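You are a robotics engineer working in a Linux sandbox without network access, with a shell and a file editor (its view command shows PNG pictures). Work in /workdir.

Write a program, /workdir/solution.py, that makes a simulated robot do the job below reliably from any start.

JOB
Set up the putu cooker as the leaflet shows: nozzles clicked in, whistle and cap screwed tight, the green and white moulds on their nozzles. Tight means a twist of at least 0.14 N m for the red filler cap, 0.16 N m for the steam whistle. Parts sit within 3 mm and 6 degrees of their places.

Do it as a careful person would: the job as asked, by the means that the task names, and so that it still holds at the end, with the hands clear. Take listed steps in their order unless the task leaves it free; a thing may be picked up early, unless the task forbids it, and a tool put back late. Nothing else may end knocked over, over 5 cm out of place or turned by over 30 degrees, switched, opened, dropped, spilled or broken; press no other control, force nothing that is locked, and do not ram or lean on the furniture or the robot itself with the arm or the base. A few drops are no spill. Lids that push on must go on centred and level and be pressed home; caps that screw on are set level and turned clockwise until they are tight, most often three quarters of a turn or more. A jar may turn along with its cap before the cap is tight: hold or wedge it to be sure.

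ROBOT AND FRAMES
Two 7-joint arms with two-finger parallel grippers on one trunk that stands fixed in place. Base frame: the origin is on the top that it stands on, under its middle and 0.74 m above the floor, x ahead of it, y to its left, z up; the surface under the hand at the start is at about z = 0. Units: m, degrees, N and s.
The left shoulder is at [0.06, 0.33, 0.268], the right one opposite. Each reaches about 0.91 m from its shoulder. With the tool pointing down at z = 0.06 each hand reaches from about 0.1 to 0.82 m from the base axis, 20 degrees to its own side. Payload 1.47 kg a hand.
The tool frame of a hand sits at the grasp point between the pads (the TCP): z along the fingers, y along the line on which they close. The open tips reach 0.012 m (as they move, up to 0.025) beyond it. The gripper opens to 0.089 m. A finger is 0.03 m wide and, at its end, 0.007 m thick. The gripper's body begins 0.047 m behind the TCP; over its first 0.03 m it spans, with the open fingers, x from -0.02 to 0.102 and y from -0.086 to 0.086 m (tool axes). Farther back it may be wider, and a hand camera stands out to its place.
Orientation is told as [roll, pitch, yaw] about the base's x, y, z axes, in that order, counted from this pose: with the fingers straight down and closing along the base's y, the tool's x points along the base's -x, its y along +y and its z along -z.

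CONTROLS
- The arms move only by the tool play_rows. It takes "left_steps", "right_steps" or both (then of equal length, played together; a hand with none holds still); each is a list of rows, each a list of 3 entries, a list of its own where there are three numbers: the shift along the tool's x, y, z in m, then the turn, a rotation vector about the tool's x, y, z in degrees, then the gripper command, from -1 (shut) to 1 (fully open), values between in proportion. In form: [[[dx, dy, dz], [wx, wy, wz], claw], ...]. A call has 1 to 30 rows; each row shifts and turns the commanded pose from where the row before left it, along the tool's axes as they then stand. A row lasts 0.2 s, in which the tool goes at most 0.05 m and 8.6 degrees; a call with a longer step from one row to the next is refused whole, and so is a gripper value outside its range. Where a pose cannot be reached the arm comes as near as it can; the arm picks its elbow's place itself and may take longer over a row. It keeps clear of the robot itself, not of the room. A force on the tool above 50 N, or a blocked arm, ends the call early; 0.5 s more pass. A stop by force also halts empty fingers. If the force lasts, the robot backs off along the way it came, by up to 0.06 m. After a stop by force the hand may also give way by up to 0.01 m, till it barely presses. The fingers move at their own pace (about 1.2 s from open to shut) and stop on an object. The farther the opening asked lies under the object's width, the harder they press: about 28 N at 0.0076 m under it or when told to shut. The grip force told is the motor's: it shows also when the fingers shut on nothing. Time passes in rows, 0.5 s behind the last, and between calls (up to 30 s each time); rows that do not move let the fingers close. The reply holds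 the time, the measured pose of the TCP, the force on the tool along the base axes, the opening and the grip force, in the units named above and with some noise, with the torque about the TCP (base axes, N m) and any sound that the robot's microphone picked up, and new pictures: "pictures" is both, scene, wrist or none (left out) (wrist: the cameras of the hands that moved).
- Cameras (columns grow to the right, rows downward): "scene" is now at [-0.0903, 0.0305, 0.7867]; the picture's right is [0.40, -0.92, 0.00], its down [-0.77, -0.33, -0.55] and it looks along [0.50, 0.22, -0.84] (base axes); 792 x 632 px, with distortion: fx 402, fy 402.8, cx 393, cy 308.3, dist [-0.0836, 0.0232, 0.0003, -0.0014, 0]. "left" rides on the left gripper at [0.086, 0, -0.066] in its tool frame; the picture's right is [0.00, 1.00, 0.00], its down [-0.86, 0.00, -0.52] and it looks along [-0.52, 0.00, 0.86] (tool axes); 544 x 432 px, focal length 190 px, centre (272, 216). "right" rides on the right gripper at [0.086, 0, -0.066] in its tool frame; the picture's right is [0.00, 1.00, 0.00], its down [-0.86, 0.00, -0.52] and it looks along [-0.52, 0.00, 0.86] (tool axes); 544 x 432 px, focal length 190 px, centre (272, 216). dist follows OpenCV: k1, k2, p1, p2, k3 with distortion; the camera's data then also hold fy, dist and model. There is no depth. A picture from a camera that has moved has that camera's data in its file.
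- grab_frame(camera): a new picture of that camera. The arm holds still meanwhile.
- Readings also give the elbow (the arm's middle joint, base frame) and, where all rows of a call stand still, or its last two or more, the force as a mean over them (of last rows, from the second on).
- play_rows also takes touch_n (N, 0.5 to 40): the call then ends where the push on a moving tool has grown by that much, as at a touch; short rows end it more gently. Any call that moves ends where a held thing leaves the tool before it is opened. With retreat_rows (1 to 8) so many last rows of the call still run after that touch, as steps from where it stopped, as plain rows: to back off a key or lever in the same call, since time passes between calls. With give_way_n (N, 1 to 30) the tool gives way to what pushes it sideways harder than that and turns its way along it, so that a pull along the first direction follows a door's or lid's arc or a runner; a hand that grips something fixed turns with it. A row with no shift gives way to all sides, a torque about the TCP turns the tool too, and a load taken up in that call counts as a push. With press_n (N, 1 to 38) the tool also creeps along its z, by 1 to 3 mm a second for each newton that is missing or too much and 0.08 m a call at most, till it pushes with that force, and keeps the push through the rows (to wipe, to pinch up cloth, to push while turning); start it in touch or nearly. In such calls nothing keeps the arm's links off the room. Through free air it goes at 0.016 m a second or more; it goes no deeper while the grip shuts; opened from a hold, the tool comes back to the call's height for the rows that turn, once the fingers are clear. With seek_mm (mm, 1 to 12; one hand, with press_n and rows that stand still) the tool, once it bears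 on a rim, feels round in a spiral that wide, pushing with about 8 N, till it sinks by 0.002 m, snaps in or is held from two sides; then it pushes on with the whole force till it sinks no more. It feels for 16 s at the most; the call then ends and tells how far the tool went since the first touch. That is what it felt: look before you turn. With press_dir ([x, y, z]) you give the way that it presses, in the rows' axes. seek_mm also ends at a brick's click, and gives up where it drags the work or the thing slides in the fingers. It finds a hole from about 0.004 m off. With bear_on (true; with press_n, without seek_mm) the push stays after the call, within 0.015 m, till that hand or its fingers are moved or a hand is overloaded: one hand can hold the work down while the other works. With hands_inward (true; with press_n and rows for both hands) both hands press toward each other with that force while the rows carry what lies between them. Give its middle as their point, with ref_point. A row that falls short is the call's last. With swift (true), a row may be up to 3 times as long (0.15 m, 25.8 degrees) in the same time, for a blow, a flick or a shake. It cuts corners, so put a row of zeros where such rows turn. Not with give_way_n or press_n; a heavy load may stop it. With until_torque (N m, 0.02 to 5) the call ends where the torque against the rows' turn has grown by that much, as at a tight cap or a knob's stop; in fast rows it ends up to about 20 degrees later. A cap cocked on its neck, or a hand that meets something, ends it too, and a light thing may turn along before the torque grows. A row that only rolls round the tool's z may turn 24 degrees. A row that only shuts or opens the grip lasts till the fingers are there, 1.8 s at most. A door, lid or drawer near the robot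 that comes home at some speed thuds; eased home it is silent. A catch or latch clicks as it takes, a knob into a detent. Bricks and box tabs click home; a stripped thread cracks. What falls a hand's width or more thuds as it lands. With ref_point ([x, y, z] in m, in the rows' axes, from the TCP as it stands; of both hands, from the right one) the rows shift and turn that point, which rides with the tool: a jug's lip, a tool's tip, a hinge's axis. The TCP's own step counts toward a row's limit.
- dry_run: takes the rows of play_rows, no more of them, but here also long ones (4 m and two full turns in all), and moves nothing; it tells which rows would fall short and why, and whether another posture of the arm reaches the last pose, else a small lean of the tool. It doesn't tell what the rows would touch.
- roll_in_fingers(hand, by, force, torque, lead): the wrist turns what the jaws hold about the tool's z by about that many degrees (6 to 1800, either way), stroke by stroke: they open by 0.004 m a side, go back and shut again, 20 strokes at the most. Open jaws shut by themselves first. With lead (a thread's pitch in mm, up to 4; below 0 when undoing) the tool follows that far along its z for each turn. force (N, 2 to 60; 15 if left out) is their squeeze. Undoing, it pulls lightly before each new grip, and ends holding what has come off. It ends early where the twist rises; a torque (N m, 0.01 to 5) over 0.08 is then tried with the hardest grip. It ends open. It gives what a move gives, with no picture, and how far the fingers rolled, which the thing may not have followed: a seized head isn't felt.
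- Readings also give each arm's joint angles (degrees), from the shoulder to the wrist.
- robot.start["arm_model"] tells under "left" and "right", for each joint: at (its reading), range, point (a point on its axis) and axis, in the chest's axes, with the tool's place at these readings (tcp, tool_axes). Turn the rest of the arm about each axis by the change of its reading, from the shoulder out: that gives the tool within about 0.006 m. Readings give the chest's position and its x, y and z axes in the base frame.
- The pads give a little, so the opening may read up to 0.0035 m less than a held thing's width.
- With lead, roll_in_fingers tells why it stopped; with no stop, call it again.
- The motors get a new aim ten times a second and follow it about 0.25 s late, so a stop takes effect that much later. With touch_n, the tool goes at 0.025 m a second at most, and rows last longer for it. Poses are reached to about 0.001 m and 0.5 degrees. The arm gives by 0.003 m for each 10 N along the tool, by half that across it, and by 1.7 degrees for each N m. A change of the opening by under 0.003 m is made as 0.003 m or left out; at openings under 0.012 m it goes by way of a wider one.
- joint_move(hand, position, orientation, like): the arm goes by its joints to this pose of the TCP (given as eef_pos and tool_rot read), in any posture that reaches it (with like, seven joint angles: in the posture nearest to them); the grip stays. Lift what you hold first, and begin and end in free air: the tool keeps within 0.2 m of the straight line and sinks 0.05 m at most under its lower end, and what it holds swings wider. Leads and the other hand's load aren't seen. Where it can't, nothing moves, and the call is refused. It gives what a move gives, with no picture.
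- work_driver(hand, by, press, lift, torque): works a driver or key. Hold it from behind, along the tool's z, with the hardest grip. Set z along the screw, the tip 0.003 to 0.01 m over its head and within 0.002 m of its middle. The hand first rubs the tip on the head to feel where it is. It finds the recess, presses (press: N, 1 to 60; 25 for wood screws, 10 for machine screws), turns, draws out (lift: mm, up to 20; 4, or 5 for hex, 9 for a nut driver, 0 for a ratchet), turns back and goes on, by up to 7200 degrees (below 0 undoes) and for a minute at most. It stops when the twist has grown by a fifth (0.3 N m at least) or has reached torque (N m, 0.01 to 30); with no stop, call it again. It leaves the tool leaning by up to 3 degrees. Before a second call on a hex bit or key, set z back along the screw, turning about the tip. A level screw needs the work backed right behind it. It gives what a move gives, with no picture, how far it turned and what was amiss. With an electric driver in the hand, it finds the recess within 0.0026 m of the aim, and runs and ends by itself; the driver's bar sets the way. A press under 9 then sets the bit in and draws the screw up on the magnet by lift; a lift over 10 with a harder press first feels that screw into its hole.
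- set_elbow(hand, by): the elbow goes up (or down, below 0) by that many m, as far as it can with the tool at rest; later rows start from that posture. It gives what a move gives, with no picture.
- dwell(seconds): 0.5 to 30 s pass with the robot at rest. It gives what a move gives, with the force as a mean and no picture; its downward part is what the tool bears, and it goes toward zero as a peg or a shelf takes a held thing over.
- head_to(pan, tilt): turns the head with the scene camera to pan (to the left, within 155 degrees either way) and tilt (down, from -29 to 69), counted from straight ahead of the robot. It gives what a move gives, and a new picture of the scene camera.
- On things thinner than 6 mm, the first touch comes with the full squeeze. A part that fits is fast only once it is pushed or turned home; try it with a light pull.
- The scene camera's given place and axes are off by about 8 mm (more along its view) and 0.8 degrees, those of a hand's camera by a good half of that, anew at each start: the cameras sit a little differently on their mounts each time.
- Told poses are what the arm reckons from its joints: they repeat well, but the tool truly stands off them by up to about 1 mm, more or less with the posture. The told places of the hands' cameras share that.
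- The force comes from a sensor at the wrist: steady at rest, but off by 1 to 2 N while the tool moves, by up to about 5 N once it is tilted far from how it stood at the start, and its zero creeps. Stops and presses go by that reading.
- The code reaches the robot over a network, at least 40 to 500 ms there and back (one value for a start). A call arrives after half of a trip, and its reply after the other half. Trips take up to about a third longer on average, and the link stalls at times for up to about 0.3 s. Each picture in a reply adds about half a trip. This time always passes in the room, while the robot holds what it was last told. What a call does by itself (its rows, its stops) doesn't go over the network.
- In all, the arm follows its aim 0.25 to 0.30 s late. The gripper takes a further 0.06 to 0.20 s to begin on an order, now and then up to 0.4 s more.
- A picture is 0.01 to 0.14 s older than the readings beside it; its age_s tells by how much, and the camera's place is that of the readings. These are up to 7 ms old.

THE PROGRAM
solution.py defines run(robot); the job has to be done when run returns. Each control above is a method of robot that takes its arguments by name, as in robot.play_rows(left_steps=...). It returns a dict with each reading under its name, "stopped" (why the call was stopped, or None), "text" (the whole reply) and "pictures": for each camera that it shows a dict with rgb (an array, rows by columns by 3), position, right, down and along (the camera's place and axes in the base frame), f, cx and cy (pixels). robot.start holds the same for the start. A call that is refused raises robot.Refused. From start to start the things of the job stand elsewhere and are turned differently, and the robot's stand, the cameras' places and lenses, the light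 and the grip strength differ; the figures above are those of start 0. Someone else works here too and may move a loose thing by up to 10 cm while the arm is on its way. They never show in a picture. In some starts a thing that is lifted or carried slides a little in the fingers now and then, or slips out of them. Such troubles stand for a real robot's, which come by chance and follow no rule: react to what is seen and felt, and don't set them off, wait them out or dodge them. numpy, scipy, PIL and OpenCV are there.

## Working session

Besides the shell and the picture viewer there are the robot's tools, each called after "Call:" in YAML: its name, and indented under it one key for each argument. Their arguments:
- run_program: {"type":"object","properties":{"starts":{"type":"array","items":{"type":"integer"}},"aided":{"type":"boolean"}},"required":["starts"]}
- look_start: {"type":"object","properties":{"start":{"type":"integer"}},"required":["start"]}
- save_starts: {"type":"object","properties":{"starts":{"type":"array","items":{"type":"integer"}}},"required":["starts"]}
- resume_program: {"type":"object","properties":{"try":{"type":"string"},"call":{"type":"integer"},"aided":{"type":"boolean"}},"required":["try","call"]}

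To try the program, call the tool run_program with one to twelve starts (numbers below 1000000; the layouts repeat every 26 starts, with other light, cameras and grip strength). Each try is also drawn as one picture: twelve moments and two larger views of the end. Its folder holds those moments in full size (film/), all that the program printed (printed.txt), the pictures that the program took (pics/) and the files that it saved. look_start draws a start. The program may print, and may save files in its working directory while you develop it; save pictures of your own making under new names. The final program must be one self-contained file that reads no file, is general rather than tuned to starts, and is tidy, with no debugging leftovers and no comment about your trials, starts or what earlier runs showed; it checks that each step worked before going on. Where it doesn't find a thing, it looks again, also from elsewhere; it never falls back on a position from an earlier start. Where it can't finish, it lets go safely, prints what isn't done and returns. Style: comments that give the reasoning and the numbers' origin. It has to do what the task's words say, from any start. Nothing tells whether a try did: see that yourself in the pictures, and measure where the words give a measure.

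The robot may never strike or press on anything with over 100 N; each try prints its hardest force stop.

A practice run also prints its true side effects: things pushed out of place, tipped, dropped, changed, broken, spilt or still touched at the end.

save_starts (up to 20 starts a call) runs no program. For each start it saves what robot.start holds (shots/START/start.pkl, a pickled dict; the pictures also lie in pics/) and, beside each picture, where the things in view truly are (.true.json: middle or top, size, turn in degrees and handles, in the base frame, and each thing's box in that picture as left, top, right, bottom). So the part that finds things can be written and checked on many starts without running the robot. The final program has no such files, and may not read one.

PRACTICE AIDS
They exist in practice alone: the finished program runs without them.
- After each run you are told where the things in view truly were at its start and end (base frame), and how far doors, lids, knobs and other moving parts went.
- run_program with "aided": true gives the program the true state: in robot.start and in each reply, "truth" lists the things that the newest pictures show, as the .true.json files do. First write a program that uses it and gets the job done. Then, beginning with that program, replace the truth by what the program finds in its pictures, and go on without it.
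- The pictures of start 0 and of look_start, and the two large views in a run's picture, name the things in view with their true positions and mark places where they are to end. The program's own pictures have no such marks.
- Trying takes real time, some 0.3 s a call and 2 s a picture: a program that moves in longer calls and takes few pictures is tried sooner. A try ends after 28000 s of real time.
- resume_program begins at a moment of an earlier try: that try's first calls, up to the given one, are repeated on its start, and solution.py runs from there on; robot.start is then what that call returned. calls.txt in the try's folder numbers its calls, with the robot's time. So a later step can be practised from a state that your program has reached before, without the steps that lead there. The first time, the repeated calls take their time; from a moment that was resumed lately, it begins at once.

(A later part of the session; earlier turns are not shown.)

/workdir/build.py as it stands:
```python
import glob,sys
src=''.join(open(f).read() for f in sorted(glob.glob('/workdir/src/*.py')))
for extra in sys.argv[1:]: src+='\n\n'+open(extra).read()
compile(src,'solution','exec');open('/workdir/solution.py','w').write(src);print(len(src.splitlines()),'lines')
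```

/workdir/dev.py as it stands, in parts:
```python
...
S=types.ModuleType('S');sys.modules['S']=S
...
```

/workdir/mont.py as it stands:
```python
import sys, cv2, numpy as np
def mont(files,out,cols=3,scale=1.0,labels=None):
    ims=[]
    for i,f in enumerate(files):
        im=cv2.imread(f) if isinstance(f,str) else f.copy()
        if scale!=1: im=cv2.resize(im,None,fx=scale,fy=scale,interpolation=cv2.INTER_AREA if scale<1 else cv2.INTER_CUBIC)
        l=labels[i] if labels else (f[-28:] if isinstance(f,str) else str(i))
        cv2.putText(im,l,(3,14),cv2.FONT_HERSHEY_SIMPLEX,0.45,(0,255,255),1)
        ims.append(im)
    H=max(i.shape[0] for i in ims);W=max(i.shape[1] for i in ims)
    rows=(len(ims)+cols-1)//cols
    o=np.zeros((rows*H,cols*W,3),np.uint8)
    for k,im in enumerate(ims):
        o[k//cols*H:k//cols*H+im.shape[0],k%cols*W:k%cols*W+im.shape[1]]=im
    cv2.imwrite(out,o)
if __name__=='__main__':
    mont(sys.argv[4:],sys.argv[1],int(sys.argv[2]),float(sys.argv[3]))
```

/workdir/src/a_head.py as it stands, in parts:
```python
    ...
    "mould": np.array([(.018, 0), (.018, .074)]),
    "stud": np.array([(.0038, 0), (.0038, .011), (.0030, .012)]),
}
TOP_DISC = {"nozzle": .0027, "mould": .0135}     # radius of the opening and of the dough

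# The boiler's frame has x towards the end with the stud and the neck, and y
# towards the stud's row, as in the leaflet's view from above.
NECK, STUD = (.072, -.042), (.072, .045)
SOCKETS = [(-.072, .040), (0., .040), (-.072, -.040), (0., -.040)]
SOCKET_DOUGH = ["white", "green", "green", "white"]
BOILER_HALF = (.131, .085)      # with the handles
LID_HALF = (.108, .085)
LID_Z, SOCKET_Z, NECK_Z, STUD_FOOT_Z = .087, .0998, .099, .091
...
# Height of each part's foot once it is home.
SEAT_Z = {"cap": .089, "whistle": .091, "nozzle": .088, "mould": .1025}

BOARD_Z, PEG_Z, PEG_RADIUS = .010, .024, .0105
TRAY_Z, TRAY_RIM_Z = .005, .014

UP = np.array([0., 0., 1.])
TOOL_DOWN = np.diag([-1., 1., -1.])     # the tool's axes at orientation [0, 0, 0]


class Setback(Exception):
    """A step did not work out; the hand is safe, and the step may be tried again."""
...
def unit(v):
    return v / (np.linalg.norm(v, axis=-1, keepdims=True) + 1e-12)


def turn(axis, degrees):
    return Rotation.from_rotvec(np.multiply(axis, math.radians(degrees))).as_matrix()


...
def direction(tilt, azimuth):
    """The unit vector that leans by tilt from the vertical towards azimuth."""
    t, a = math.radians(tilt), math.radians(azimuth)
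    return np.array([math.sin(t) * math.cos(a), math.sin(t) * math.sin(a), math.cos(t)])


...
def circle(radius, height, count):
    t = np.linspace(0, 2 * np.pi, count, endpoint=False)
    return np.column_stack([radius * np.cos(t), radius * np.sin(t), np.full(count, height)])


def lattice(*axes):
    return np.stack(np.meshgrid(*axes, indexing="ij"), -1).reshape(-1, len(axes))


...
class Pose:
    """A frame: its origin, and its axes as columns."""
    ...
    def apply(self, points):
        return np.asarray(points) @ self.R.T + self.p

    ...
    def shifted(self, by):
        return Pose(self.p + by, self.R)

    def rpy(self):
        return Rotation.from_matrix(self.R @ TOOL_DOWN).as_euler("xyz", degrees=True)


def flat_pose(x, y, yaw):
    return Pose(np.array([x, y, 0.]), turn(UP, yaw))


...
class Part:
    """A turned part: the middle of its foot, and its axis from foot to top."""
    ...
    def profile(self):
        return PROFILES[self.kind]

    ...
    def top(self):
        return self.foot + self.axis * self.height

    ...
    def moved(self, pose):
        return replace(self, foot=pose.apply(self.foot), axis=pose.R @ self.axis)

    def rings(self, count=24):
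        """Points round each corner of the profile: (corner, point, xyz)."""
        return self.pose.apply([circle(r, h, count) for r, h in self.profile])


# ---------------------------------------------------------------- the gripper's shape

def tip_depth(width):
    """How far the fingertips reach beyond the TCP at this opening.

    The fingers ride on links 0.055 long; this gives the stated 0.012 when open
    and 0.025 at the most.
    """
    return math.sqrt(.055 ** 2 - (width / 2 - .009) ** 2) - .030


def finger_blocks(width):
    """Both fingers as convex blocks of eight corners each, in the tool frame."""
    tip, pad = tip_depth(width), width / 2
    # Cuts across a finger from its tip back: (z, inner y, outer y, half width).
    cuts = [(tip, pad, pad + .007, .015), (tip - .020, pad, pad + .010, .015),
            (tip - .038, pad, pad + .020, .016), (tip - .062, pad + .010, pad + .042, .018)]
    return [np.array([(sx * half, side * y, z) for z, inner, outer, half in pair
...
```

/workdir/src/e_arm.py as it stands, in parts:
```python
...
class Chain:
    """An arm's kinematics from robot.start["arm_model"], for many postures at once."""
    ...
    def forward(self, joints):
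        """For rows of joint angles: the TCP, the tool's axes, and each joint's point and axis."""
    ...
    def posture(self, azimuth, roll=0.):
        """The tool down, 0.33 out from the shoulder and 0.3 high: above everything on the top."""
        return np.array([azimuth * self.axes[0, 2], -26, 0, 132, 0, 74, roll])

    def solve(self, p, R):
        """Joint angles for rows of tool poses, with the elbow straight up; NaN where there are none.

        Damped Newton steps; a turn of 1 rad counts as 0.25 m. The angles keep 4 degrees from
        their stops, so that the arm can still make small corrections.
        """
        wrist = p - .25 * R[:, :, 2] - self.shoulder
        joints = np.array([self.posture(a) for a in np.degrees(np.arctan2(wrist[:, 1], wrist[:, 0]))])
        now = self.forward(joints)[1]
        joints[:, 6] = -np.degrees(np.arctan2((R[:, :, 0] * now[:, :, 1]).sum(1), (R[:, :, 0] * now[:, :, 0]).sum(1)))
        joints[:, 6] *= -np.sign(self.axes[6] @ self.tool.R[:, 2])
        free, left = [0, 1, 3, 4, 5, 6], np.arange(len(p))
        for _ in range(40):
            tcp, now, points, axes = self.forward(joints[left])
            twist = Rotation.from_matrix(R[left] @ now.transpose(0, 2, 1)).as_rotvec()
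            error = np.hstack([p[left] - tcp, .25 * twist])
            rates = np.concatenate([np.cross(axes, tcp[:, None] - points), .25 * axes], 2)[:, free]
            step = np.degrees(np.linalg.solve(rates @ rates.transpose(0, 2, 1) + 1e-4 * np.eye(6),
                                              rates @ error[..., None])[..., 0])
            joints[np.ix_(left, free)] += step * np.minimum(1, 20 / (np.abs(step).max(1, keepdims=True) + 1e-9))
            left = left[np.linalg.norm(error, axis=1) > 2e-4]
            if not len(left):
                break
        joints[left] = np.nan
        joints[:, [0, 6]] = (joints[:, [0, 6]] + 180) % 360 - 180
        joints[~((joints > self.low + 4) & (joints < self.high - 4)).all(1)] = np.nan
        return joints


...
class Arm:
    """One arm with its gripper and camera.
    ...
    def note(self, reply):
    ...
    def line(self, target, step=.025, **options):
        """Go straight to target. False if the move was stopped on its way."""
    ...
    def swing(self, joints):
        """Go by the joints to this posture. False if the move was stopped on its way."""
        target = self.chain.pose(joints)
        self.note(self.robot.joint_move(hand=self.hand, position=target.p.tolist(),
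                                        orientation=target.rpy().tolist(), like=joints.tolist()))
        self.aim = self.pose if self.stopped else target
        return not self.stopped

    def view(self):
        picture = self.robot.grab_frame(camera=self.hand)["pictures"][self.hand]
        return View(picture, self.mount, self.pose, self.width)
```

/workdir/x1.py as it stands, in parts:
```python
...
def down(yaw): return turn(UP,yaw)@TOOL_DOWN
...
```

```bash
cd /workdir && cut -c1-260 runs/008_start0/printed.txt | head -48; cat runs/008_start0/calls.txt | cut -c1-150 | sed -n 62,84p
```

```text
park 3.4 [ 0.2324 -0.6297  0.2876] [  0.   -0.1 120. ] F [-0.2 -0.3 -0.2] T [0.04, -0.02, 0.01] w 0.0888  [] []
  truth nozzle [([0.405, 0.365, 0.029], 83.0, 0, [0.01, 0.047])]
  truth nozzle [([0.405, 0.365, 0.029], 83.0, 0, [0.01, 0.047])]
  truth nozzle [([0.405, 0.365, 0.029], 83.0, 0, [0.01, 0.047])]
shut 22.1 [0.4045 0.365  0.0516] [  0.1  -0.1 -90.1] F [ 0.  -0.1  2. ] T [0.01, 0.05, 0.01] w 0.0228  [] []
above 27.6 [0.341  0.1509 0.1462] [  0.1   0.  -90.1] F [ 0.1  0.  -0.4] T [-0.01, 0.01, 0.0] w 0.0228  [] []
  truth nozzle [([0.341, 0.151, 0.123], 83.0, 0, [0.104, 0.141])]
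touch 29.1 [0.3415 0.1502 0.1391] [  0.1  -0.1 -90.1] F [ 0.6 -0.4 -0.1] T [-0.05, 0.03, 0.0] w 0.0228 STOP [] []
  truth nozzle [([0.341, 0.151, 0.116], 83.0, 0, [0.097, 0.134])]
press8 31.3 [0.3416 0.1504 0.1373] [  0.1  -0.1 -90.1] F [ 0.3 -1.2  0.8] T [-0.02, 0.02, 0.0] w 0.0228 STOP [] []
  truth nozzle [([0.341, 0.151, 0.114], 83.0, 0, [0.096, 0.133])]
press15 34.3 [0.3415 0.1502 0.1342] [  0.1  -0.1 -90.1] F [ 0.  -0.6  1. ] T [-0.02, 0.02, -0.01] w 0.0228 STOP [] []
  truth nozzle [([0.341, 0.151, 0.111], 83.0, 0, [0.092, 0.13])]
press22 37.3 [0.3415 0.15   0.1332] [  0.1  -0.1 -90.1] F [-0.1 -0.6  1.1] T [-0.01, 0.05, 0.0] w 0.0228 STOP [] []
  truth nozzle [([0.341, 0.151, 0.11], 83.0, 0, [0.091, 0.129])]
press30 40.9 [0.3406 0.1508 0.1288] [  0.   -0.1 -90.1] F [ 2.8 -1.7 -7.7] T [-0.08, -0.12, -0.02] w 0.0228 STOP ['heard: snap'] ['heard']
  truth nozzle [([0.341, 0.151, 0.106], 83.0, 0, [0.087, 0.124])]
press37 45.4 [0.3407 0.1507 0.1287] [  0.    0.1 -90.1] F [0.2 0.  0.7] T [-0.02, 0.01, 0.0] w 0.0228 STOP [] []
  truth nozzle [([0.341, 0.151, 0.106], 83.0, 0, [0.087, 0.124])]
pull 46.9 [0.3407 0.1507 0.1287] [  0.    0.1 -90.1] F [0.  0.1 0.1] T [-0.01, 0.0, 0.0] w 0.0228 STOP [] []
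  truth nozzle [([0.341, 0.151, 0.106], 83.0, 0, [0.087, 0.124])]
  truth boiler [([0.381, 0.15, 0.052], 88.0, 0, [0.0, 0.103])]
  truth nozzle [([0.341, 0.151, 0.106], 83.0, 0, [0.087, 0.124])]
  truth whistle [([0.168, 0.555, 0.011], -46.0, 96, [-0.01, 0.031])]
  truth whistle [([0.168, 0.555, 0.011], -46.0, 96, [-0.01, 0.031])]
Part(kind='whistle', foot=array([0.1519, 0.5302, 0.0154]), axis=array([ 0.5278,  0.8396, -0.1288]), dough='') [0.1678 0.5554 0.0116] 97.39779120617106 0.7788128038802171
ground 0.0004883374880529732
[0.167  0.5542 0.0324] [   0.      -32.3978 -122.1532]
down 69.0 [0.1669 0.5542 0.0323] [   0.1  -32.2 -122.4] F [0.5 0.1 0.3] T [0.01, 0.06, -0.04] w 0.0316  [] []
shut 70.2 [0.167  0.5541 0.0322] [   0.1  -32.2 -122.4] F [0.5 0.4 0.3] T [0.0, 0.07, -0.04] w 0.0248  [] []
Part(kind='whistle', foot=array([-0.015 ,  0.    ,  0.0292]), axis=array([ 0.9078, -0.0035, -0.4195]), dough='')
  truth whistle [([0.168, 0.556, 0.171], -46.0, 96, [0.15, 0.192])]
Part(kind='whistle', foot=array([-0.0135,  0.0008,  0.033 ]), axis=array([ 0.8673, -0.0187, -0.4975]), dough='')
[0.3389 0.2428 0.1338] [-0.4833 65.1968 89.4676]
above 77.9 [0.3382 0.2429 0.1331] [-0.1 65.2 90. ] F [ 0.7  0.6 -0.9] T [-0.04, 0.06, -0.09] w 0.0248  [] []
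  truth whistle [([0.338, 0.222, 0.137], -112.0, 1, [0.107, 0.167])]
touch 79.4 [0.339  0.2432 0.1287] [-0.1 65.1 90.1] F [ 0.8  1.2 -0.6] T [-0.04, 0.06, -0.12] w 0.0248 STOP [] []
  truth whistle [([0.339, 0.223, 0.133], -112.0, 1, [0.102, 0.163])]
[0.3391 0.223  0.1028]
touch 81.0 [0.3388 0.2437 0.1281] [ 0.  65.2 90.1] F [ 0.9  0.7 -1.1] T [-0.05, 0.07, -0.12] w 0.0248 STOP [] []
  truth whistle [([0.339, 0.223, 0.132], -112.0, 1, [0.102, 0.162])]
  truth whistle [([0.338, 0.223, 0.125], -113.0, 0, [0.095, 0.155])]
  truth whistle [([0.338, 0.223, 0.125], -113.0, 0, [0.095, 0.155])]
  truth whistle [([0.346, 0.229, 0.125], -113.0, 0, [0.095, 0.155])]
down 97.8 [0.3387 0.2228 0.1265] [ -0.1   0.  -89.9] F [ 0.3 -0.2  0.3] T [0.02, 0.05, 0.0] w 0.0452  [] []
roll30 103.8 [0.3392 0.2231 0.1288] [   0.    0. -120.] F [0.2 0.  0.1] T [0.01, 0.03, 0.01] w 0.0384  ['fingers rolled: 30.0', 'strokes: 1'] []
  truth whistle [([0.341, 0.229, 0.125], -142.0, 0, [0.095, 0.155])]
  truth boiler [([0.382, 0.155, 0.052], 87.0, 0, [0.0, 0.103])]
62 82.6 s grab_frame
63 83.9 s play_rows
64 86.5 s dwell
65 86.6 s grab_frame
66 92.5 s joint_move
67 92.6 s grab_frame
68 93.7 s play_rows
69 97.8 s play_rows
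70 103.8 s roll_in_fingers
71 103.9 s grab_frame
72 104.0 s grab_frame
73 112.1 s roll_in_fingers
74 112.3 s grab_frame
75 112.4 s grab_frame
76 131.2 s roll_in_fingers
77 131.3 s grab_frame
78 131.5 s grab_frame
79 184.0 s roll_in_fingers
80 184.2 s grab_frame
81 184.3 s grab_frame
82 185.9 s play_rows
83 188.7 s joint_move
84 192.2 s joint_move
```

View /workdir/runs/008_start0/film.png

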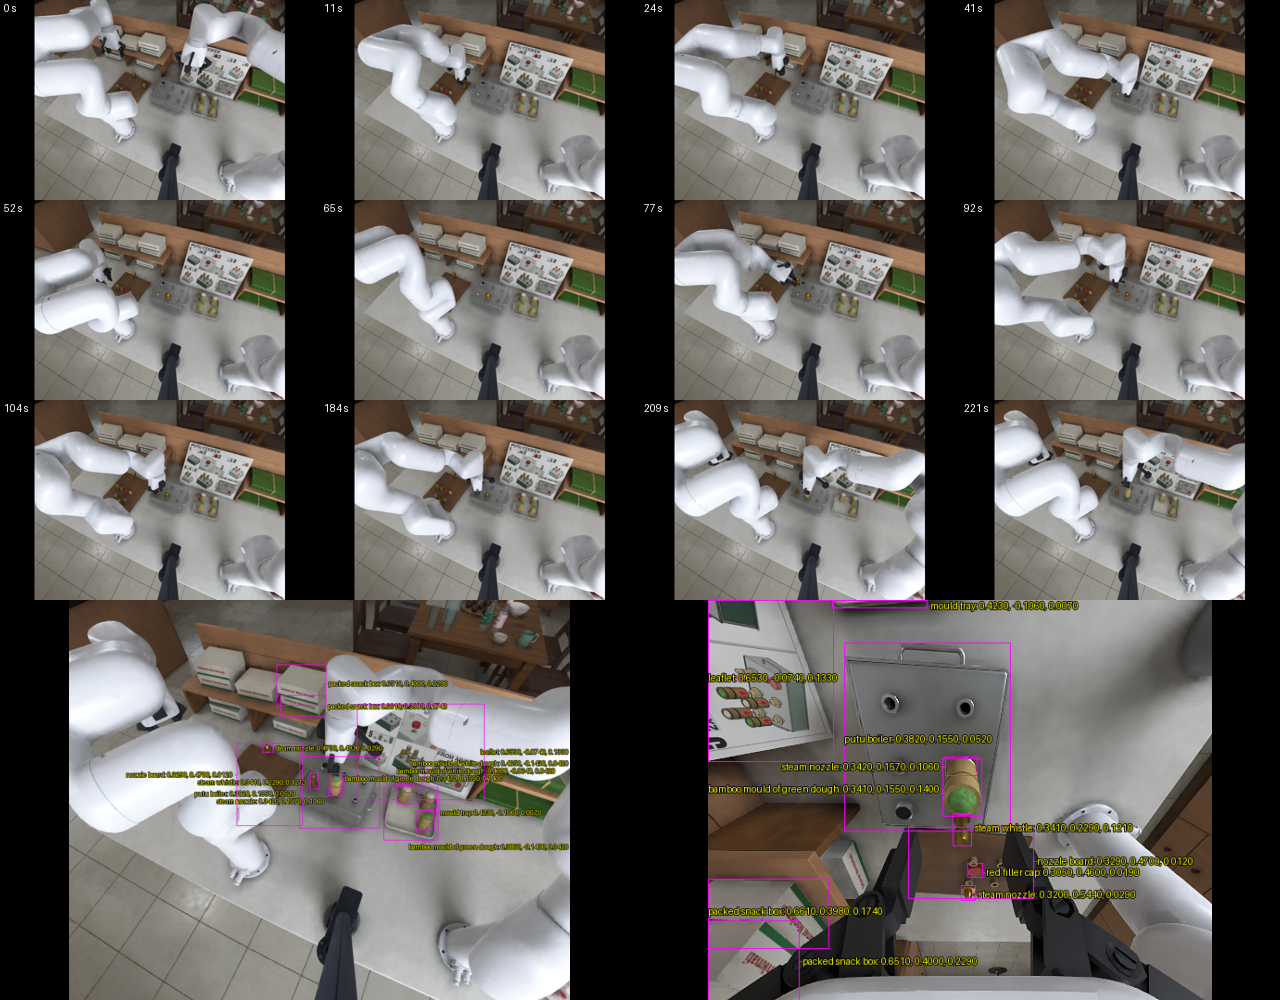

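```bash
cd /workdir
python3 - <<'EOF'
import re
p='/workdir/src/a_head.py';s=open(p).read()
s=s.replace('''    "stud": np.array([(.0038, 0), (.0038, .011), (.0030, .012)]),
''','''    "stud": np.array([(.0038, 0), (.0038, .011), (.0030, .012)]),
    "socket": np.array([(.0095, 0), (.0095, .0128)]),
    "neck": np.array([(.0145, 0), (.0145, .012)]),
    "peg": np.array([(.0105, 0), (.0105, .014)]),      # the wooden holders on the board
''')
s=s.replace('''SEAT_Z = {"cap": .089, "whistle": .091, "nozzle": .088, "mould": .1025}

BOARD_Z, PEG_Z, PEG_RADIUS = .010, .024, .0105
TRAY_Z, TRAY_RIM_Z = .005, .014
''','''SEAT_Z = {"cap": .089, "whistle": .091, "nozzle": .087, "mould": .103}

BOARD_HALF, BOARD_Z = (.145, .125), .010
TRAY_HALF, TRAY_Z = .085, .005
FURNITURE_Z = .27       # the shelves with their boxes, and the leaflet
''')
s=s.replace('''        return self.pose.apply([circle(r, h, count) for r, h in self.profile])
''','''        return self.pose.apply([circle(r, h, count) for r, h in self.profile])

    def cloud(self):
        """Points on the surface, about 6 mm apart."""
        cuts = np.vstack([np.linspace(a, b, int(np.linalg.norm(b - a) / .007) + 1, endpoint=False)
                          for a, b in zip(self.profile, self.profile[1:])] + [self.profile[-1]])
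        return self.pose.apply(np.vstack([circle(r, h, max(6, int(r * 1100))) for r, h in cuts]))


def upright(kind, xy, z, dough=""):
    return Part(kind, np.array([xy[0], xy[1], z]), UP, dough)


# In the boiler's frame: what stands on the bare lid, and the parts at home in the leaflet's order.
FITTINGS = ([upright("neck", NECK, LID_Z), upright("stud", STUD, STUD_FOOT_Z)]
            + [upright("socket", xy, LID_Z) for xy in SOCKETS])
STATIONS = ([upright("cap", NECK, SEAT_Z["cap"]), upright("whistle", STUD, SEAT_Z["whistle"])]
            + [upright("nozzle", xy, SEAT_Z["nozzle"]) for xy in SOCKETS]
            + [upright("mould", xy, SEAT_Z["mould"], dough) for xy, dough in zip(SOCKETS, SOCKET_DOUGH)])
''')
open(p,'w').write(s)
p='/workdir/src/e_arm.py';s=open(p).read()
s=s.replace('''        """The tool down, 0.33 out from the shoulder and 0.3 high: above everything on the top."""
        return np.array([azimuth * self.axes[0, 2], -26, 0, 132, 0, 74, roll])
''','''        """The tool down, 0.29 out from the shoulder and 0.36 high: above everything on the top."""
        return np.array([azimuth * self.axes[0, 2], -35, 0, 124, 0, 91, roll])

    def raised(self, joints):
        """That posture, turned as these joints are at the shoulder and the wrist."""
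        return self.posture(joints[0] * self.axes[0, 2], joints[6])
''')
s=s.replace("keep 4 degrees from","keep 3 degrees from").replace("self.low + 4","self.low + 3").replace("self.high - 4","self.high - 3")
open(p,'w').write(s)
EOF
cat > src/f_room.py <<'EOF'


# ---------------------------------------------------------------- keeping clear

def box_distance(offsets, half):
    """Signed distance from a box with these half sizes, for offsets from its middle."""
    beyond = np.abs(offsets) - half
    return np.linalg.norm(np.maximum(beyond, 0), axis=-1) + np.minimum(beyond.max(-1), 0)


@dataclass(frozen=True, eq=False)
class Block:
    """A box that stands on the top, grown by a radius."""
    base: Pose
    half: tuple
    height: float
    radius: float = 0.

    def distance(self, points):
        return box_distance((points - self.base.p) @ self.base.R, [*self.half, self.height]) - self.radius

    def corners(self):
        return self.base.apply(lattice(*[[-h, h] for h in self.half], [0, self.height]))

    def rim(self):
        """Points along its upper edges, which could cut into the side of a finger."""
        ends = np.array([(-1, -1), (1, -1), (1, 1), (-1, 1), (-1, -1)]) * self.half
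        xy = np.vstack([np.linspace(a, b, 30, endpoint=False) for a, b in zip(ends, ends[1:])])
        return self.base.apply(np.column_stack([xy, np.full(len(xy), self.height)]))


def hand_boxes(width, held=None):
    """The hand as boxes (low corner, high corner) in the tool frame; it is symmetric in y."""
    knuckle = width / 2 + .042
    boxes = [(block.min(0), block.max(0)) for block in finger_blocks(width)[3:]]
    boxes += [((-.020, -knuckle, -.085), (.022, knuckle, -.047)),      # palm
              ((-.040, -.050, -.170), (.040, .050, -.077)),            # motor
              ((.020, -.032, -.130), (.104, .032, -.047))]             # camera
    if held:
        boxes.append((held.cloud().min(0), held.cloud().max(0)))
    return np.array(boxes)


def hand_distance(boxes, points):
    """The least distance of each row of points (tool frame) from the hand."""
    folded = points.astype(np.float32)
    folded[..., 1] = np.abs(folded[..., 1])
    return np.min([box_distance(folded - (low + high) / 2, (high - low) / 2).min(-1)
                   for low, high in boxes.astype(np.float32)], axis=0)


class Room:
    """What is known to stand on the top."""

    def __init__(self, shoulders):
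        # The arms' columns and the head's pole, as they measure in the pictures.
        self.robot = [Block(flat_pose(*s[:2], 0), (0, 0), .28, .065) for s in shoulders]
        self.robot.append(Block(flat_pose(-.03, 0, 0), (.03, 0), .85, .06))
        self.boiler = self.board = self.tray = None     # their poses
        self.back = None        # the x at which the shelves and the leaflet begin
        self.loose, self.pegs = [], []
        self.fitted = []        # parts on the boiler, in its frame

    def on_boiler(self):
        return [part.moved(self.boiler) for part in self.fitted]

    def supports(self):
        """The flat things that a part may lie on."""
        sizes = ((self.boiler, LID_HALF, LID_Z), (self.board, BOARD_HALF, BOARD_Z),
                 (self.tray, (TRAY_HALF, TRAY_HALF), TRAY_Z))
        return [Block(*size) for size in sizes if size[0]]

    def blocks(self):
        blocks = self.robot + self.supports()
        if self.boiler:
            blocks.append(Block(self.boiler, (BOILER_HALF[0], .04), LID_Z - .012))      # the handles
        if self.back:
            blocks.append(Block(flat_pose(self.back + 1, 0, 0), (1, 2), FURNITURE_Z))
            blocks.append(Block(flat_pose(self.back + 1.15, 0, 0), (1, 2), FURNITURE_Z + .1))   # the wall
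        return blocks

    def cloud(self, without=None):
        parts = [part for part in self.loose + self.pegs if part is not without]
        if self.boiler:
            parts += self.on_boiler() + [part.moved(self.boiler) for part in FITTINGS]
        return np.vstack([np.empty((0, 3))] + [part.cloud() for part in parts] + [b.rim() for b in self.supports()])

    def ground(self, xy):
        """The height of the surface at this place."""
        return max([b.height for b in self.supports() if b.distance(np.array([xy[0], xy[1], 0])) < 0] + [0.])

    def clearance(self, p, R, width, held=None, without=None):
        """The gap between the hand and everything else, for rows of tool poses; 0.05 at the most."""
        boxes = hand_boxes(width, held)
        corners = np.vstack([lattice(*box.T) for box in boxes])
        corners = np.vstack([corners, corners * [1, -1, 1]])
        points = p[:, None] + corners @ R.transpose(0, 2, 1)
        gap = np.minimum(points[..., 2].min(1), .05)
        for block in self.blocks():
            gap = np.minimum(gap, block.distance(points).min(1))
        cloud = self.cloud(without)
        for first in range(0, len(p), 50):
            rows = slice(first, first + 50)
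            span = points[rows].reshape(-1, 3)
            near = cloud[((cloud > span.min(0) - .05) & (cloud < span.max(0) + .05)).all(1)]
            if len(near):
                gap[rows] = np.minimum(gap[rows], hand_distance(boxes, (near - p[rows, None]) @ R[rows]))
        return gap

    def arm_clearance(self, chain, joints):
        """The same for the forearm and the wrist, taken as balls 0.06 in radius."""
        tcp, R, points, _ = chain.forward(joints)
        balls = np.stack([points[:, 3], (points[:, 3] + points[:, 5]) / 2, points[:, 5], points[:, 6],
                          tcp - .2 * R[:, :, 2]], 1)
        return np.min([balls[..., 2]] + [block.distance(balls) for block in self.blocks()], axis=(0, 2)) - .06

    def reach(self, chain, p, R):
        """Joint angles for rows of tool poses; NaN where the arm can't get there or has no room."""
        joints = chain.solve(p, R) if len(p) else np.empty((0, 7))
        found = np.flatnonzero(np.isfinite(joints[:, 0]))
        if len(found):
            joints[found[self.arm_clearance(chain, joints[found]) < .005]] = np.nan
        return joints


# ---------------------------------------------------------------- getting about

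def between(start, end, step):
    """Postures from start (left out) to end, no joint turning by more than step from one to the next."""
    return np.linspace(start, end, 1 + max(1, math.ceil(np.max(np.abs(end - start) / step))))[1:]


def route(room, arm, start, goal):
    """The postures by which to swing from start to goal with 25 mm to spare, or None."""
    over_start, over_goal = arm.chain.raised(start), arm.chain.raised(goal)
    for stops in ([], [over_start], [over_goal], [over_start, over_goal]):
        stops = [start, *stops, goal]
        path = np.vstack([start] + [between(a, b, 4) for a, b in zip(stops, stops[1:])])
        p, R = arm.chain.forward(path)[:2]
        if room.clearance(p, R, arm.width, arm.held).min() > .025 and room.arm_clearance(arm.chain, path).min() > 0:
            # In short legs the robot's own path can't stray far from the checked one.
            return np.vstack([between(a, b, [60, 30, 60, 30, 45, 40, 120]) for a, b in zip(stops, stops[1:])])
    return None


def travel(room, arm, target):
    """Bring the tool to a pose: straight up as far as needed, over by the joints, straight down."""
    for rise, drop in sorted(product((0, .04, .08, .13, .2), repeat=2), key=sum):
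        ends = [arm.aim.shifted(rise * UP), target.shifted(drop * UP)]
        start, goal = arm.chain.solve(np.array([e.p for e in ends]), np.array([e.R for e in ends]))
        if rise == 0:
            start = arm.joints
        legs = route(room, arm, start, goal) if np.isfinite([start, goal]).all() else None
        if legs is not None:
            break
    else:
        raise Setback("there is no free way for the arm")
    arrived = (rise == 0 or arm.line(ends[0])) and all(arm.swing(leg) for leg in legs)
    if not (arrived and (drop == 0 or arm.line(target))):
        raise Setback(f"the arm was stopped on its way: {arm.stopped}")
    if np.linalg.norm(arm.pose.p - target.p) > .004:
        arm.aim = arm.pose
        raise Setback("the arm fell short")


def park(room, arm):
    """Turn an arm out to its own side, out of the other's way and the head's view."""
    goal = arm.chain.posture(math.copysign(PARK_AZIMUTH, arm.chain.shoulder[1]))
    if np.abs(arm.joints - goal).max() > 10:
        travel(room, arm, arm.chain.pose(goal))


def outlooks(room, arm, point, distance, count, slant=22):
    """Tool poses from which the hand camera sees a point, from sides as different as can be.

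    The ray to the point leans by slant from the tool's z; at 22 it passes above the fingers. The
    tool points down if it can; it leans for a point close to the shoulder or far from it.
    """
    outward = unit((point - arm.chain.shoulder) * [1, 1, 0])
    choices = lattice(np.arange(0, 360, 15), [0, 15, 30, -15, -30], [1, 1.25, 1.6])
    R = np.array([turn(np.cross(UP, outward), lean) @ turn(UP, yaw) @ TOOL_DOWN for yaw, lean, _ in choices])
    rays = R @ direction(slant, 180)
    p = point - rays * distance * choices[:, 2:] - R @ HAND_CAMERA
    joints = room.reach(arm.chain, p, R)
    cost = np.abs(choices[:, 1]) / 100 + choices[:, 2] - 1 + np.abs(joints[:, 6]) / 3000
    cost[~(room.clearance(p, R, arm.width, arm.held) > .03) | np.isnan(cost) | (rays[:, 2] > -.55)] = np.inf
    chosen = []
    while len(chosen) < count and np.isfinite(cost).any():
        chosen.append(cost.argmin())
        cost = cost + np.exp(-np.linalg.norm(rays - rays[chosen[-1]], axis=1) / .25) * 2
        cost[chosen[-1]] = np.inf
    chosen.sort(key=lambda k: joints[k, 6] * (1 if arm.joints[6] < 0 else -1))
    return [Pose(p[k], R[k]) for k in chosen]


def look(room, arm, point, distance, count, slant=22):
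    """Views of a point from up to count sides."""
    views = []
    for pose in outlooks(room, arm, point, distance, count, slant):
        try:
            travel(room, arm, pose)
        except Setback:
            continue
        views.append(arm.view())
    return views
EOF
python3 - <<'EOF'
p='/workdir/src/a_head.py';s=open(p).read()
s=s.replace('''TOOL_DOWN = np.diag([-1., 1., -1.])     # the tool's axes at orientation [0, 0, 0]
''','''TOOL_DOWN = np.diag([-1., 1., -1.])     # the tool's axes at orientation [0, 0, 0]
HAND_CAMERA = np.array([.086, 0, -.066])
PARK_AZIMUTH = 120
''')
open(p,'w').write(s)
p='/workdir/src/e_arm.py';s=open(p).read()
s=s.replace('''        self.note(self.robot.joint_move(hand=self.hand, position=target.p.tolist(),
                                        orientation=target.rpy().tolist(), like=joints.tolist()))
''','''        try:
            self.note(self.robot.joint_move(hand=self.hand, position=target.p.tolist(),
                                            orientation=target.rpy().tolist(), like=joints.tolist()))
        except self.robot.Refused as refusal:
            raise Setback(f"the robot refused a move: {refusal}") from None
''')
open(p,'w').write(s)
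EOF
cat > x2.py <<'EOF'
import pickle,time
def run(robot):
    L,Rr=Arm(robot,'left'),Arm(robot,'right');room=Room([a.chain.shoulder for a in (L,Rr)]);D=[]
    def scene(tag):
        d=robot.grab_frame(camera='scene');D.append(dict(tag=tag,hand='scene',pic=d['pictures']['scene'],truth=d['truth']));return d['truth']
    def shots(A,tag,point,dist,n,slant=22):
        t=time.time();P=outlooks(room,A,np.array(point,float),dist,n,slant);T=[]
        if len(P)<n: print('only',len(P),A.hand,tag)
        for p in P:
            try: travel(room,A,p)
            except Setback as e: print(tag,A.hand,e,p.p.round(3),p.rpy().round());continue
            d=robot.grab_frame(camera=A.hand);T=d['truth'];D.append(dict(tag=tag,hand=A.hand,pic=d['pictures'][A.hand],p=A.pose.p,R=A.pose.R,w=A.width,truth=T))
        return T
    def small(T): return [t for t in T if t['name'].startswith(('steam','red','bamboo'))]
    def blocker(t): return upright('mould' if 'bamboo' in t['name'] else 'nozzle',t['centre'],.012)
    park(room,Rr);park(room,L);T=scene('scene');one=lambda n:[t for t in T if t['name']==n][0]
    b=one('putu boiler');room.boiler=flat_pose(*b['centre'][:2],b['yaw']);bd=one('nozzle board');room.board=flat_pose(*bd['centre'][:2],bd['yaw'])
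    room.back=[t for t in T if 'snack' in t['name']][0]['centre'][0]-.1;room.loose=[blocker(t) for t in small(T)];tr=one('mould tray')
    shots(L,'boiler',room.boiler.p+[0,0,.1],.16,5);shots(L,'boiler2',room.boiler.apply([.05,0,.1]),.14,1,33)
    shots(L,'board',room.board.p,.28,4)
    seen={}
    for t in small(D[-1]['truth']+D[-2]['truth']+D[-3]['truth']): seen[tuple(np.round(t['centre'],2))]=t
    for k,t in enumerate(t for t in seen.values() if 'bamboo' not in t['name']):
        shots(L,f'part{k}',t['centre'],.16,3 if k%2 else 2,30)
    park(room,L)
    A=Rr if np.linalg.norm(np.array(b['centre'][:2])-Rr.chain.shoulder[:2])<.68 else L
    if A is Rr: shots(A,'boiler',room.boiler.p+[0,0,.1],.16,5)
    shots(A,'tray',np.r_[tr['centre'][:2],.05],.22,3)
    park(room,A);pickle.dump(D,open('D.pkl','wb'));print(len(D),'views',L.reply['time_s'],Rr.reply['time_s'])
EOF
python3 build.py x2.py; python3 -c "
from dev import *
d=start(0);C=S.Chain(d,'left');P=C.pose(C.posture(0));print(P.p-C.shoulder,P.p,P.rpy())"
```

```text
928 lines
[ 0.2921 -0.0001  0.1069] [0.3522 0.3298 0.3749] [  0.0017   0.0088 179.9842]
```

Call:
run_program:
  starts: [1,8]
  aided: true

```text
start 1: the program crashed; ended at 15 s after 8 calls; force stops 0; side effects: none; picture: runs/009_start1/film.png
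truly, at the start (base frame, m): putu boiler middle [0.349, 0.036, 0.052], turned -91.0 degrees; bamboo mould of green dough middle [0.387, -0.198, 0.042], turned -88.0 degrees; bamboo mould of white dough middle [0.467, -0.195, 0.042], turned -88.0 degrees; bamboo mould of white dough middle [0.47, -0.275, 0.042], turned -88.0 degrees; bamboo mould of green dough middle [0.39, -0.278, 0.042], turned -88.0 degrees; steam nozzle middle [0.32, 0.341, 0.027], turned -130.0 degrees; steam nozzle middle [0.485, 0.28, 0.029], turned -37.0 degrees; steam nozzle middle [0.268, 0.229, 0.029], turned -138.0 degrees; steam nozzle middle [0.313, 0.474, 0.017], turned -107.0 degrees; red filler cap middle [0.378, 0.228, 0.019], turned 22.0 degrees; steam whistle middle [0.378, 0.456, 0.017], turned 67.0 degrees; packed snack box middle [0.651, 0.3, 0.229], turned -90.0 degrees; nozzle board middle [0.348, 0.326, 0.012], turned -95.0 degrees; packed snack box middle [0.661, 0.298, 0.174], turned -92.0 degrees; packed snack box middle [0.655, 0.496, 0.174], turned -87.0 degrees; packed snack box middle [0.66, 0.354, 0.028], turned -92.0 degrees
truly, at the end (base frame, m): putu boiler middle [0.349, 0.036, 0.052], turned -91.0 degrees; bamboo mould of green dough middle [0.387, -0.198, 0.042], turned -88.0 degrees; bamboo mould of white dough middle [0.467, -0.195, 0.042], turned -88.0 degrees; bamboo mould of white dough middle [0.47, -0.275, 0.042], turned -88.0 degrees; bamboo mould of green dough middle [0.39, -0.278, 0.042], turned -88.0 degrees; steam nozzle middle [0.32, 0.341, 0.027], turned -130.0 degrees; steam nozzle middle [0.485, 0.28, 0.029], turned -37.0 degrees; steam nozzle middle [0.268, 0.229, 0.029], turned -138.0 degrees; steam nozzle middle [0.313, 0.474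, 0.017], turned -107.0 degrees; red filler cap middle [0.378, 0.228, 0.019], turned 22.0 degrees; steam whistle middle [0.378, 0.456, 0.017], turned 67.0 degrees; red checked towel middle [0.101, -0.632, 0.023], its own corners [[0.197, -0.578, 0.01], [0.129, -0.656, 0.001], [0.009, -0.72, 0.001], [0.134, -0.578, 0.02]], 20% lying open
Traceback (most recent call last):
  File "solution.py", line 916, in run
    b=one('putu boiler');room.boiler=flat_pose(*b['centre'][:2],b['yaw']);bd=one('nozzle board');room.board=flat_pose(*bd['centre'][:2],bd['yaw'])
                                                                             ~~~^^^^^^^^^^^^^^^^
  File "solution.py", line 915, in <lambda>
    park(room,Rr);park(room,L);T=scene('scene');one=lambda n:[t for t in T if t['name']==n][0]
                                                             ~~~~~~~~~~~~~~~~~~~~~~~~~~~~~~^^^
IndexError: list index out of range

start 8: the program crashed; ended at 11 s after 5 calls; force stops 0; side effects: none; picture: runs/009_start8/film.png
truly, at the start (base frame, m): putu boiler middle [0.239, 0.479, 0.052], turned -88.0 degrees; bamboo mould of green dough middle [0.217, 0.259, 0.042], turned -88.0 degrees; bamboo mould of white dough middle [0.297, 0.262, 0.042], turned -88.0 degrees; bamboo mould of white dough middle [0.3, 0.182, 0.042], turned -88.0 degrees; bamboo mould of green dough middle [0.22, 0.179, 0.042], turned -88.0 degrees; steam nozzle middle [0.342, 0.861, 0.019], turned -147.0 degrees; steam nozzle middle [0.035, 0.743, 0.019], turned -78.0 degrees; steam nozzle middle [0.09, 0.914, 0.019], turned -93.0 degrees; steam nozzle middle [0.178, 0.785, 0.027], turned -142.0 degrees; red filler cap middle [0.128, 0.655, 0.019], turned 106.0 degrees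; steam whistle middle [0.231, 0.694, 0.021], turned 7.0 degrees; banana leaf bundle middle [0.505, -0.11, 0.164], turned -91.0 degrees; banana leaf bundle middle [0.505, -0.11, 0.012], turned -89.0 degrees; leaflet middle [0.483, 0.315, 0.133], turned -95.0 degrees; mould tray middle [0.259, 0.22, 0.007], turned -88.0 degrees; nozzle board middle [0.185, 0.775, 0.012], turned -90.0 degrees
truly, at the end (base frame, m): putu boiler middle [0.239, 0.479, 0.052], turned -88.0 degrees; bamboo mould of green dough middle [0.217, 0.259, 0.042], turned -88.0 degrees; bamboo mould of white dough middle [0.297, 0.262, 0.042], turned -88.0 degrees; bamboo mould of white dough middle [0.3, 0.182, 0.042], turned -88.0 degrees; bamboo mould of green dough middle [0.22, 0.179, 0.042], turned -88.0 degrees; steam nozzle middle [0.342, 0.861, 0.019], turned -147.0 degrees; steam nozzle middle [0.035, 0.743, 0.019], turned -78.0 degrees; steam nozzle middle [0.09, 0.914, 0.019], turned -93.0 degrees; steam nozzle middle [0.178, 0.785, 0.027], turned -142.0 degrees; red filler cap middle [0.128, 0.655, 0.019], turned 106.0 degrees; steam whistle middle [0.231, 0.694, 0.021], turned 7.0 degrees
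Traceback (most recent call last):
  File "solution.py", line 916, in run
    b=one('putu boiler');room.boiler=flat_pose(*b['centre'][:2],b['yaw']);bd=one('nozzle board');room.board=flat_pose(*bd['centre'][:2],bd['yaw'])
                                                                             ~~~^^^^^^^^^^^^^^^^
  File "solution.py", line 915, in <lambda>
    park(room,Rr);park(room,L);T=scene('scene');one=lambda n:[t for t in T if t['name']==n][0]
                                                             ~~~~~~~~~~~~~~~~~~~~~~~~~~~~~~^^^
IndexError: list index out of range
```

```bash
cd /workdir && ls runs/009_start1/pics runs/009_start8/pics; python3 -c "
from mont import mont
import glob
mont([sorted(glob.glob(f'runs/009_start{s}/pics/*scene.png'))[k] for s in (1,8) for k in (0,-1)],'v/a.png',2,0.8)"; cat runs/009_start1/calls.txt
```

```text
runs/009_start1/pics:
000_left.json
000_left.png
000_right.json
000_right.png
000_scene.json
000_scene.png
010_scene.json
010_scene.png

runs/009_start8/pics:
000_left.json
000_left.png
000_right.json
000_right.png
000_scene.json
000_scene.png
006_scene.json
006_scene.png
1 2.0 s joint_move
2 4.8 s joint_move
3 7.6 s joint_move
4 9.5 s joint_move
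5 11.3 s joint_move
6 13.1 s joint_move
7 14.9 s joint_move
8 15.2 s grab_frame
```

View /workdir/v/a.png

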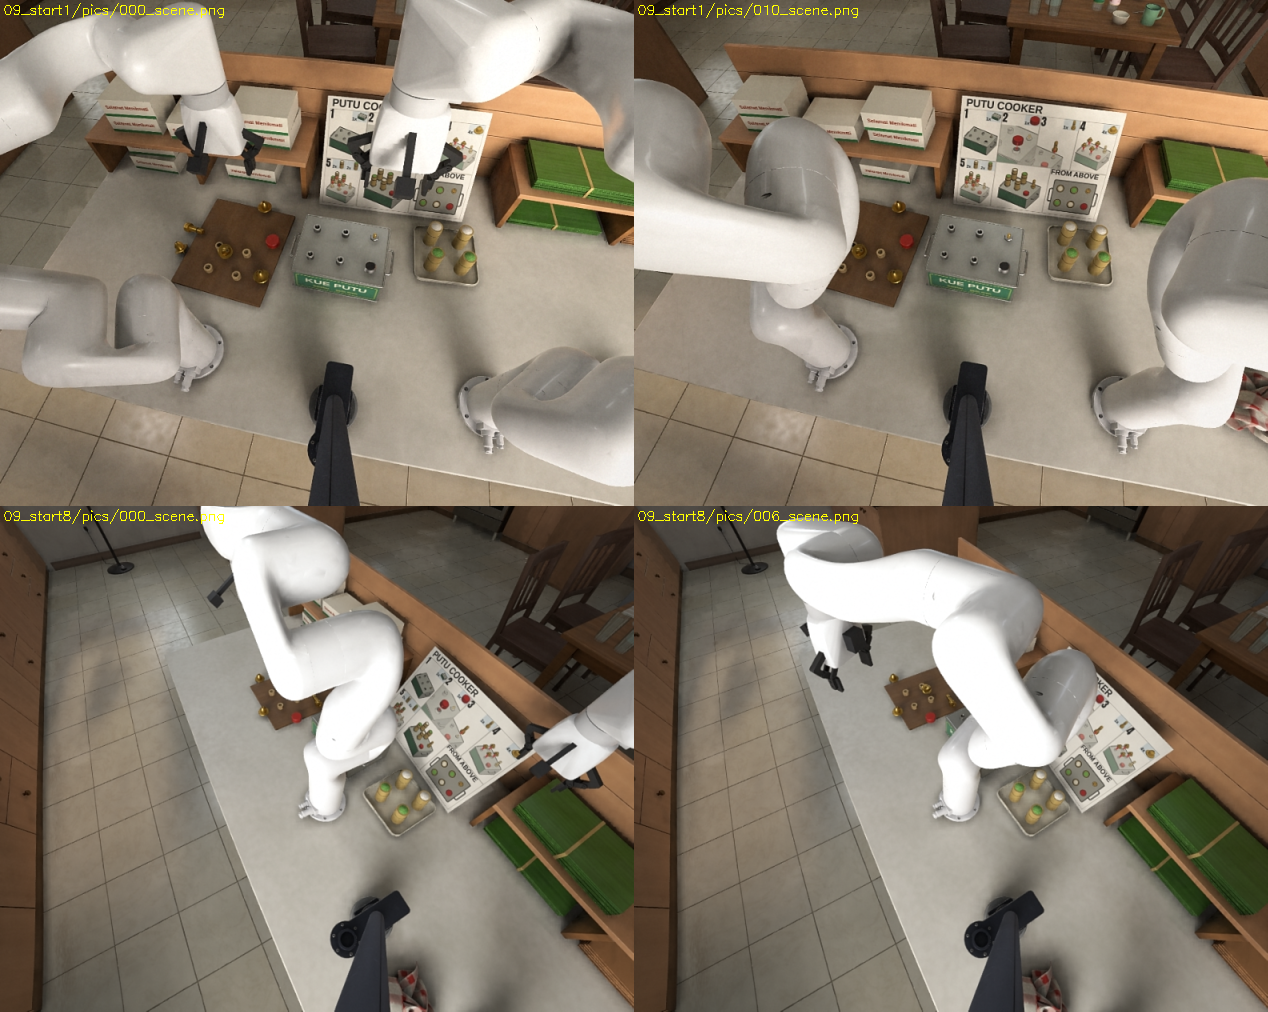

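```bash
cd /workdir && python3 - <<'EOF'
p='/workdir/src/f_room.py';s=open(p).read()
a=s.index('def park(');b=s.index('def outlooks(')
s=s[:a]+'''def park(room, arm):
    """Turn an arm out to its own side. 0.44 out, its upper arm stands upright, out of the other's way."""
    azimuth = math.copysign(100, arm.chain.shoulder[1])
    rest = Pose(arm.chain.shoulder + .44 * direction(90, azimuth) + .1 * UP, turn(UP, azimuth + 180) @ TOOL_DOWN)
    if np.linalg.norm(arm.pose.p - rest.p) > .02:
        travel(room, arm, rest)


'''+s[b:]
open(p,'w').write(s)
p='/workdir/src/a_head.py';s=open(p).read()
s=s.replace('PARK_AZIMUTH = 120\n','')
open(p,'w').write(s)
p='/workdir/x2.py';s=open(p).read()
a=s.index("    park(room,Rr);park(room,L);T=");b=s.index("    shots(L,'boiler',")
s=s[:a]+'''    sc=robot.start['pictures']['scene'];mid=np.array(sc['position'])-np.array(sc['along'])*sc['position'][2]/sc['along'][2];room.back=mid[0]+.1
    park(room,Rr)
    for dy in (.22,-.22): shots(L,'over',mid+[0,dy,0],.45,2)
    T=sum([d['truth'] for d in D],robot.start['truth']);one=lambda n:[t for t in T if t['name']==n][0]
    b=one('putu boiler');room.boiler=flat_pose(*b['centre'][:2],b['yaw']);bd=one('nozzle board');room.board=flat_pose(*bd['centre'][:2],bd['yaw'])
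    room.back=.555 if bd['centre'][0]>.26 else .405;room.loose=[blocker(t) for t in small(T)];tr=one('mould tray')
'''+s[b:]
open(p,'w').write(s)
EOF
python3 build.py x2.py
```

```text
931 lines
```

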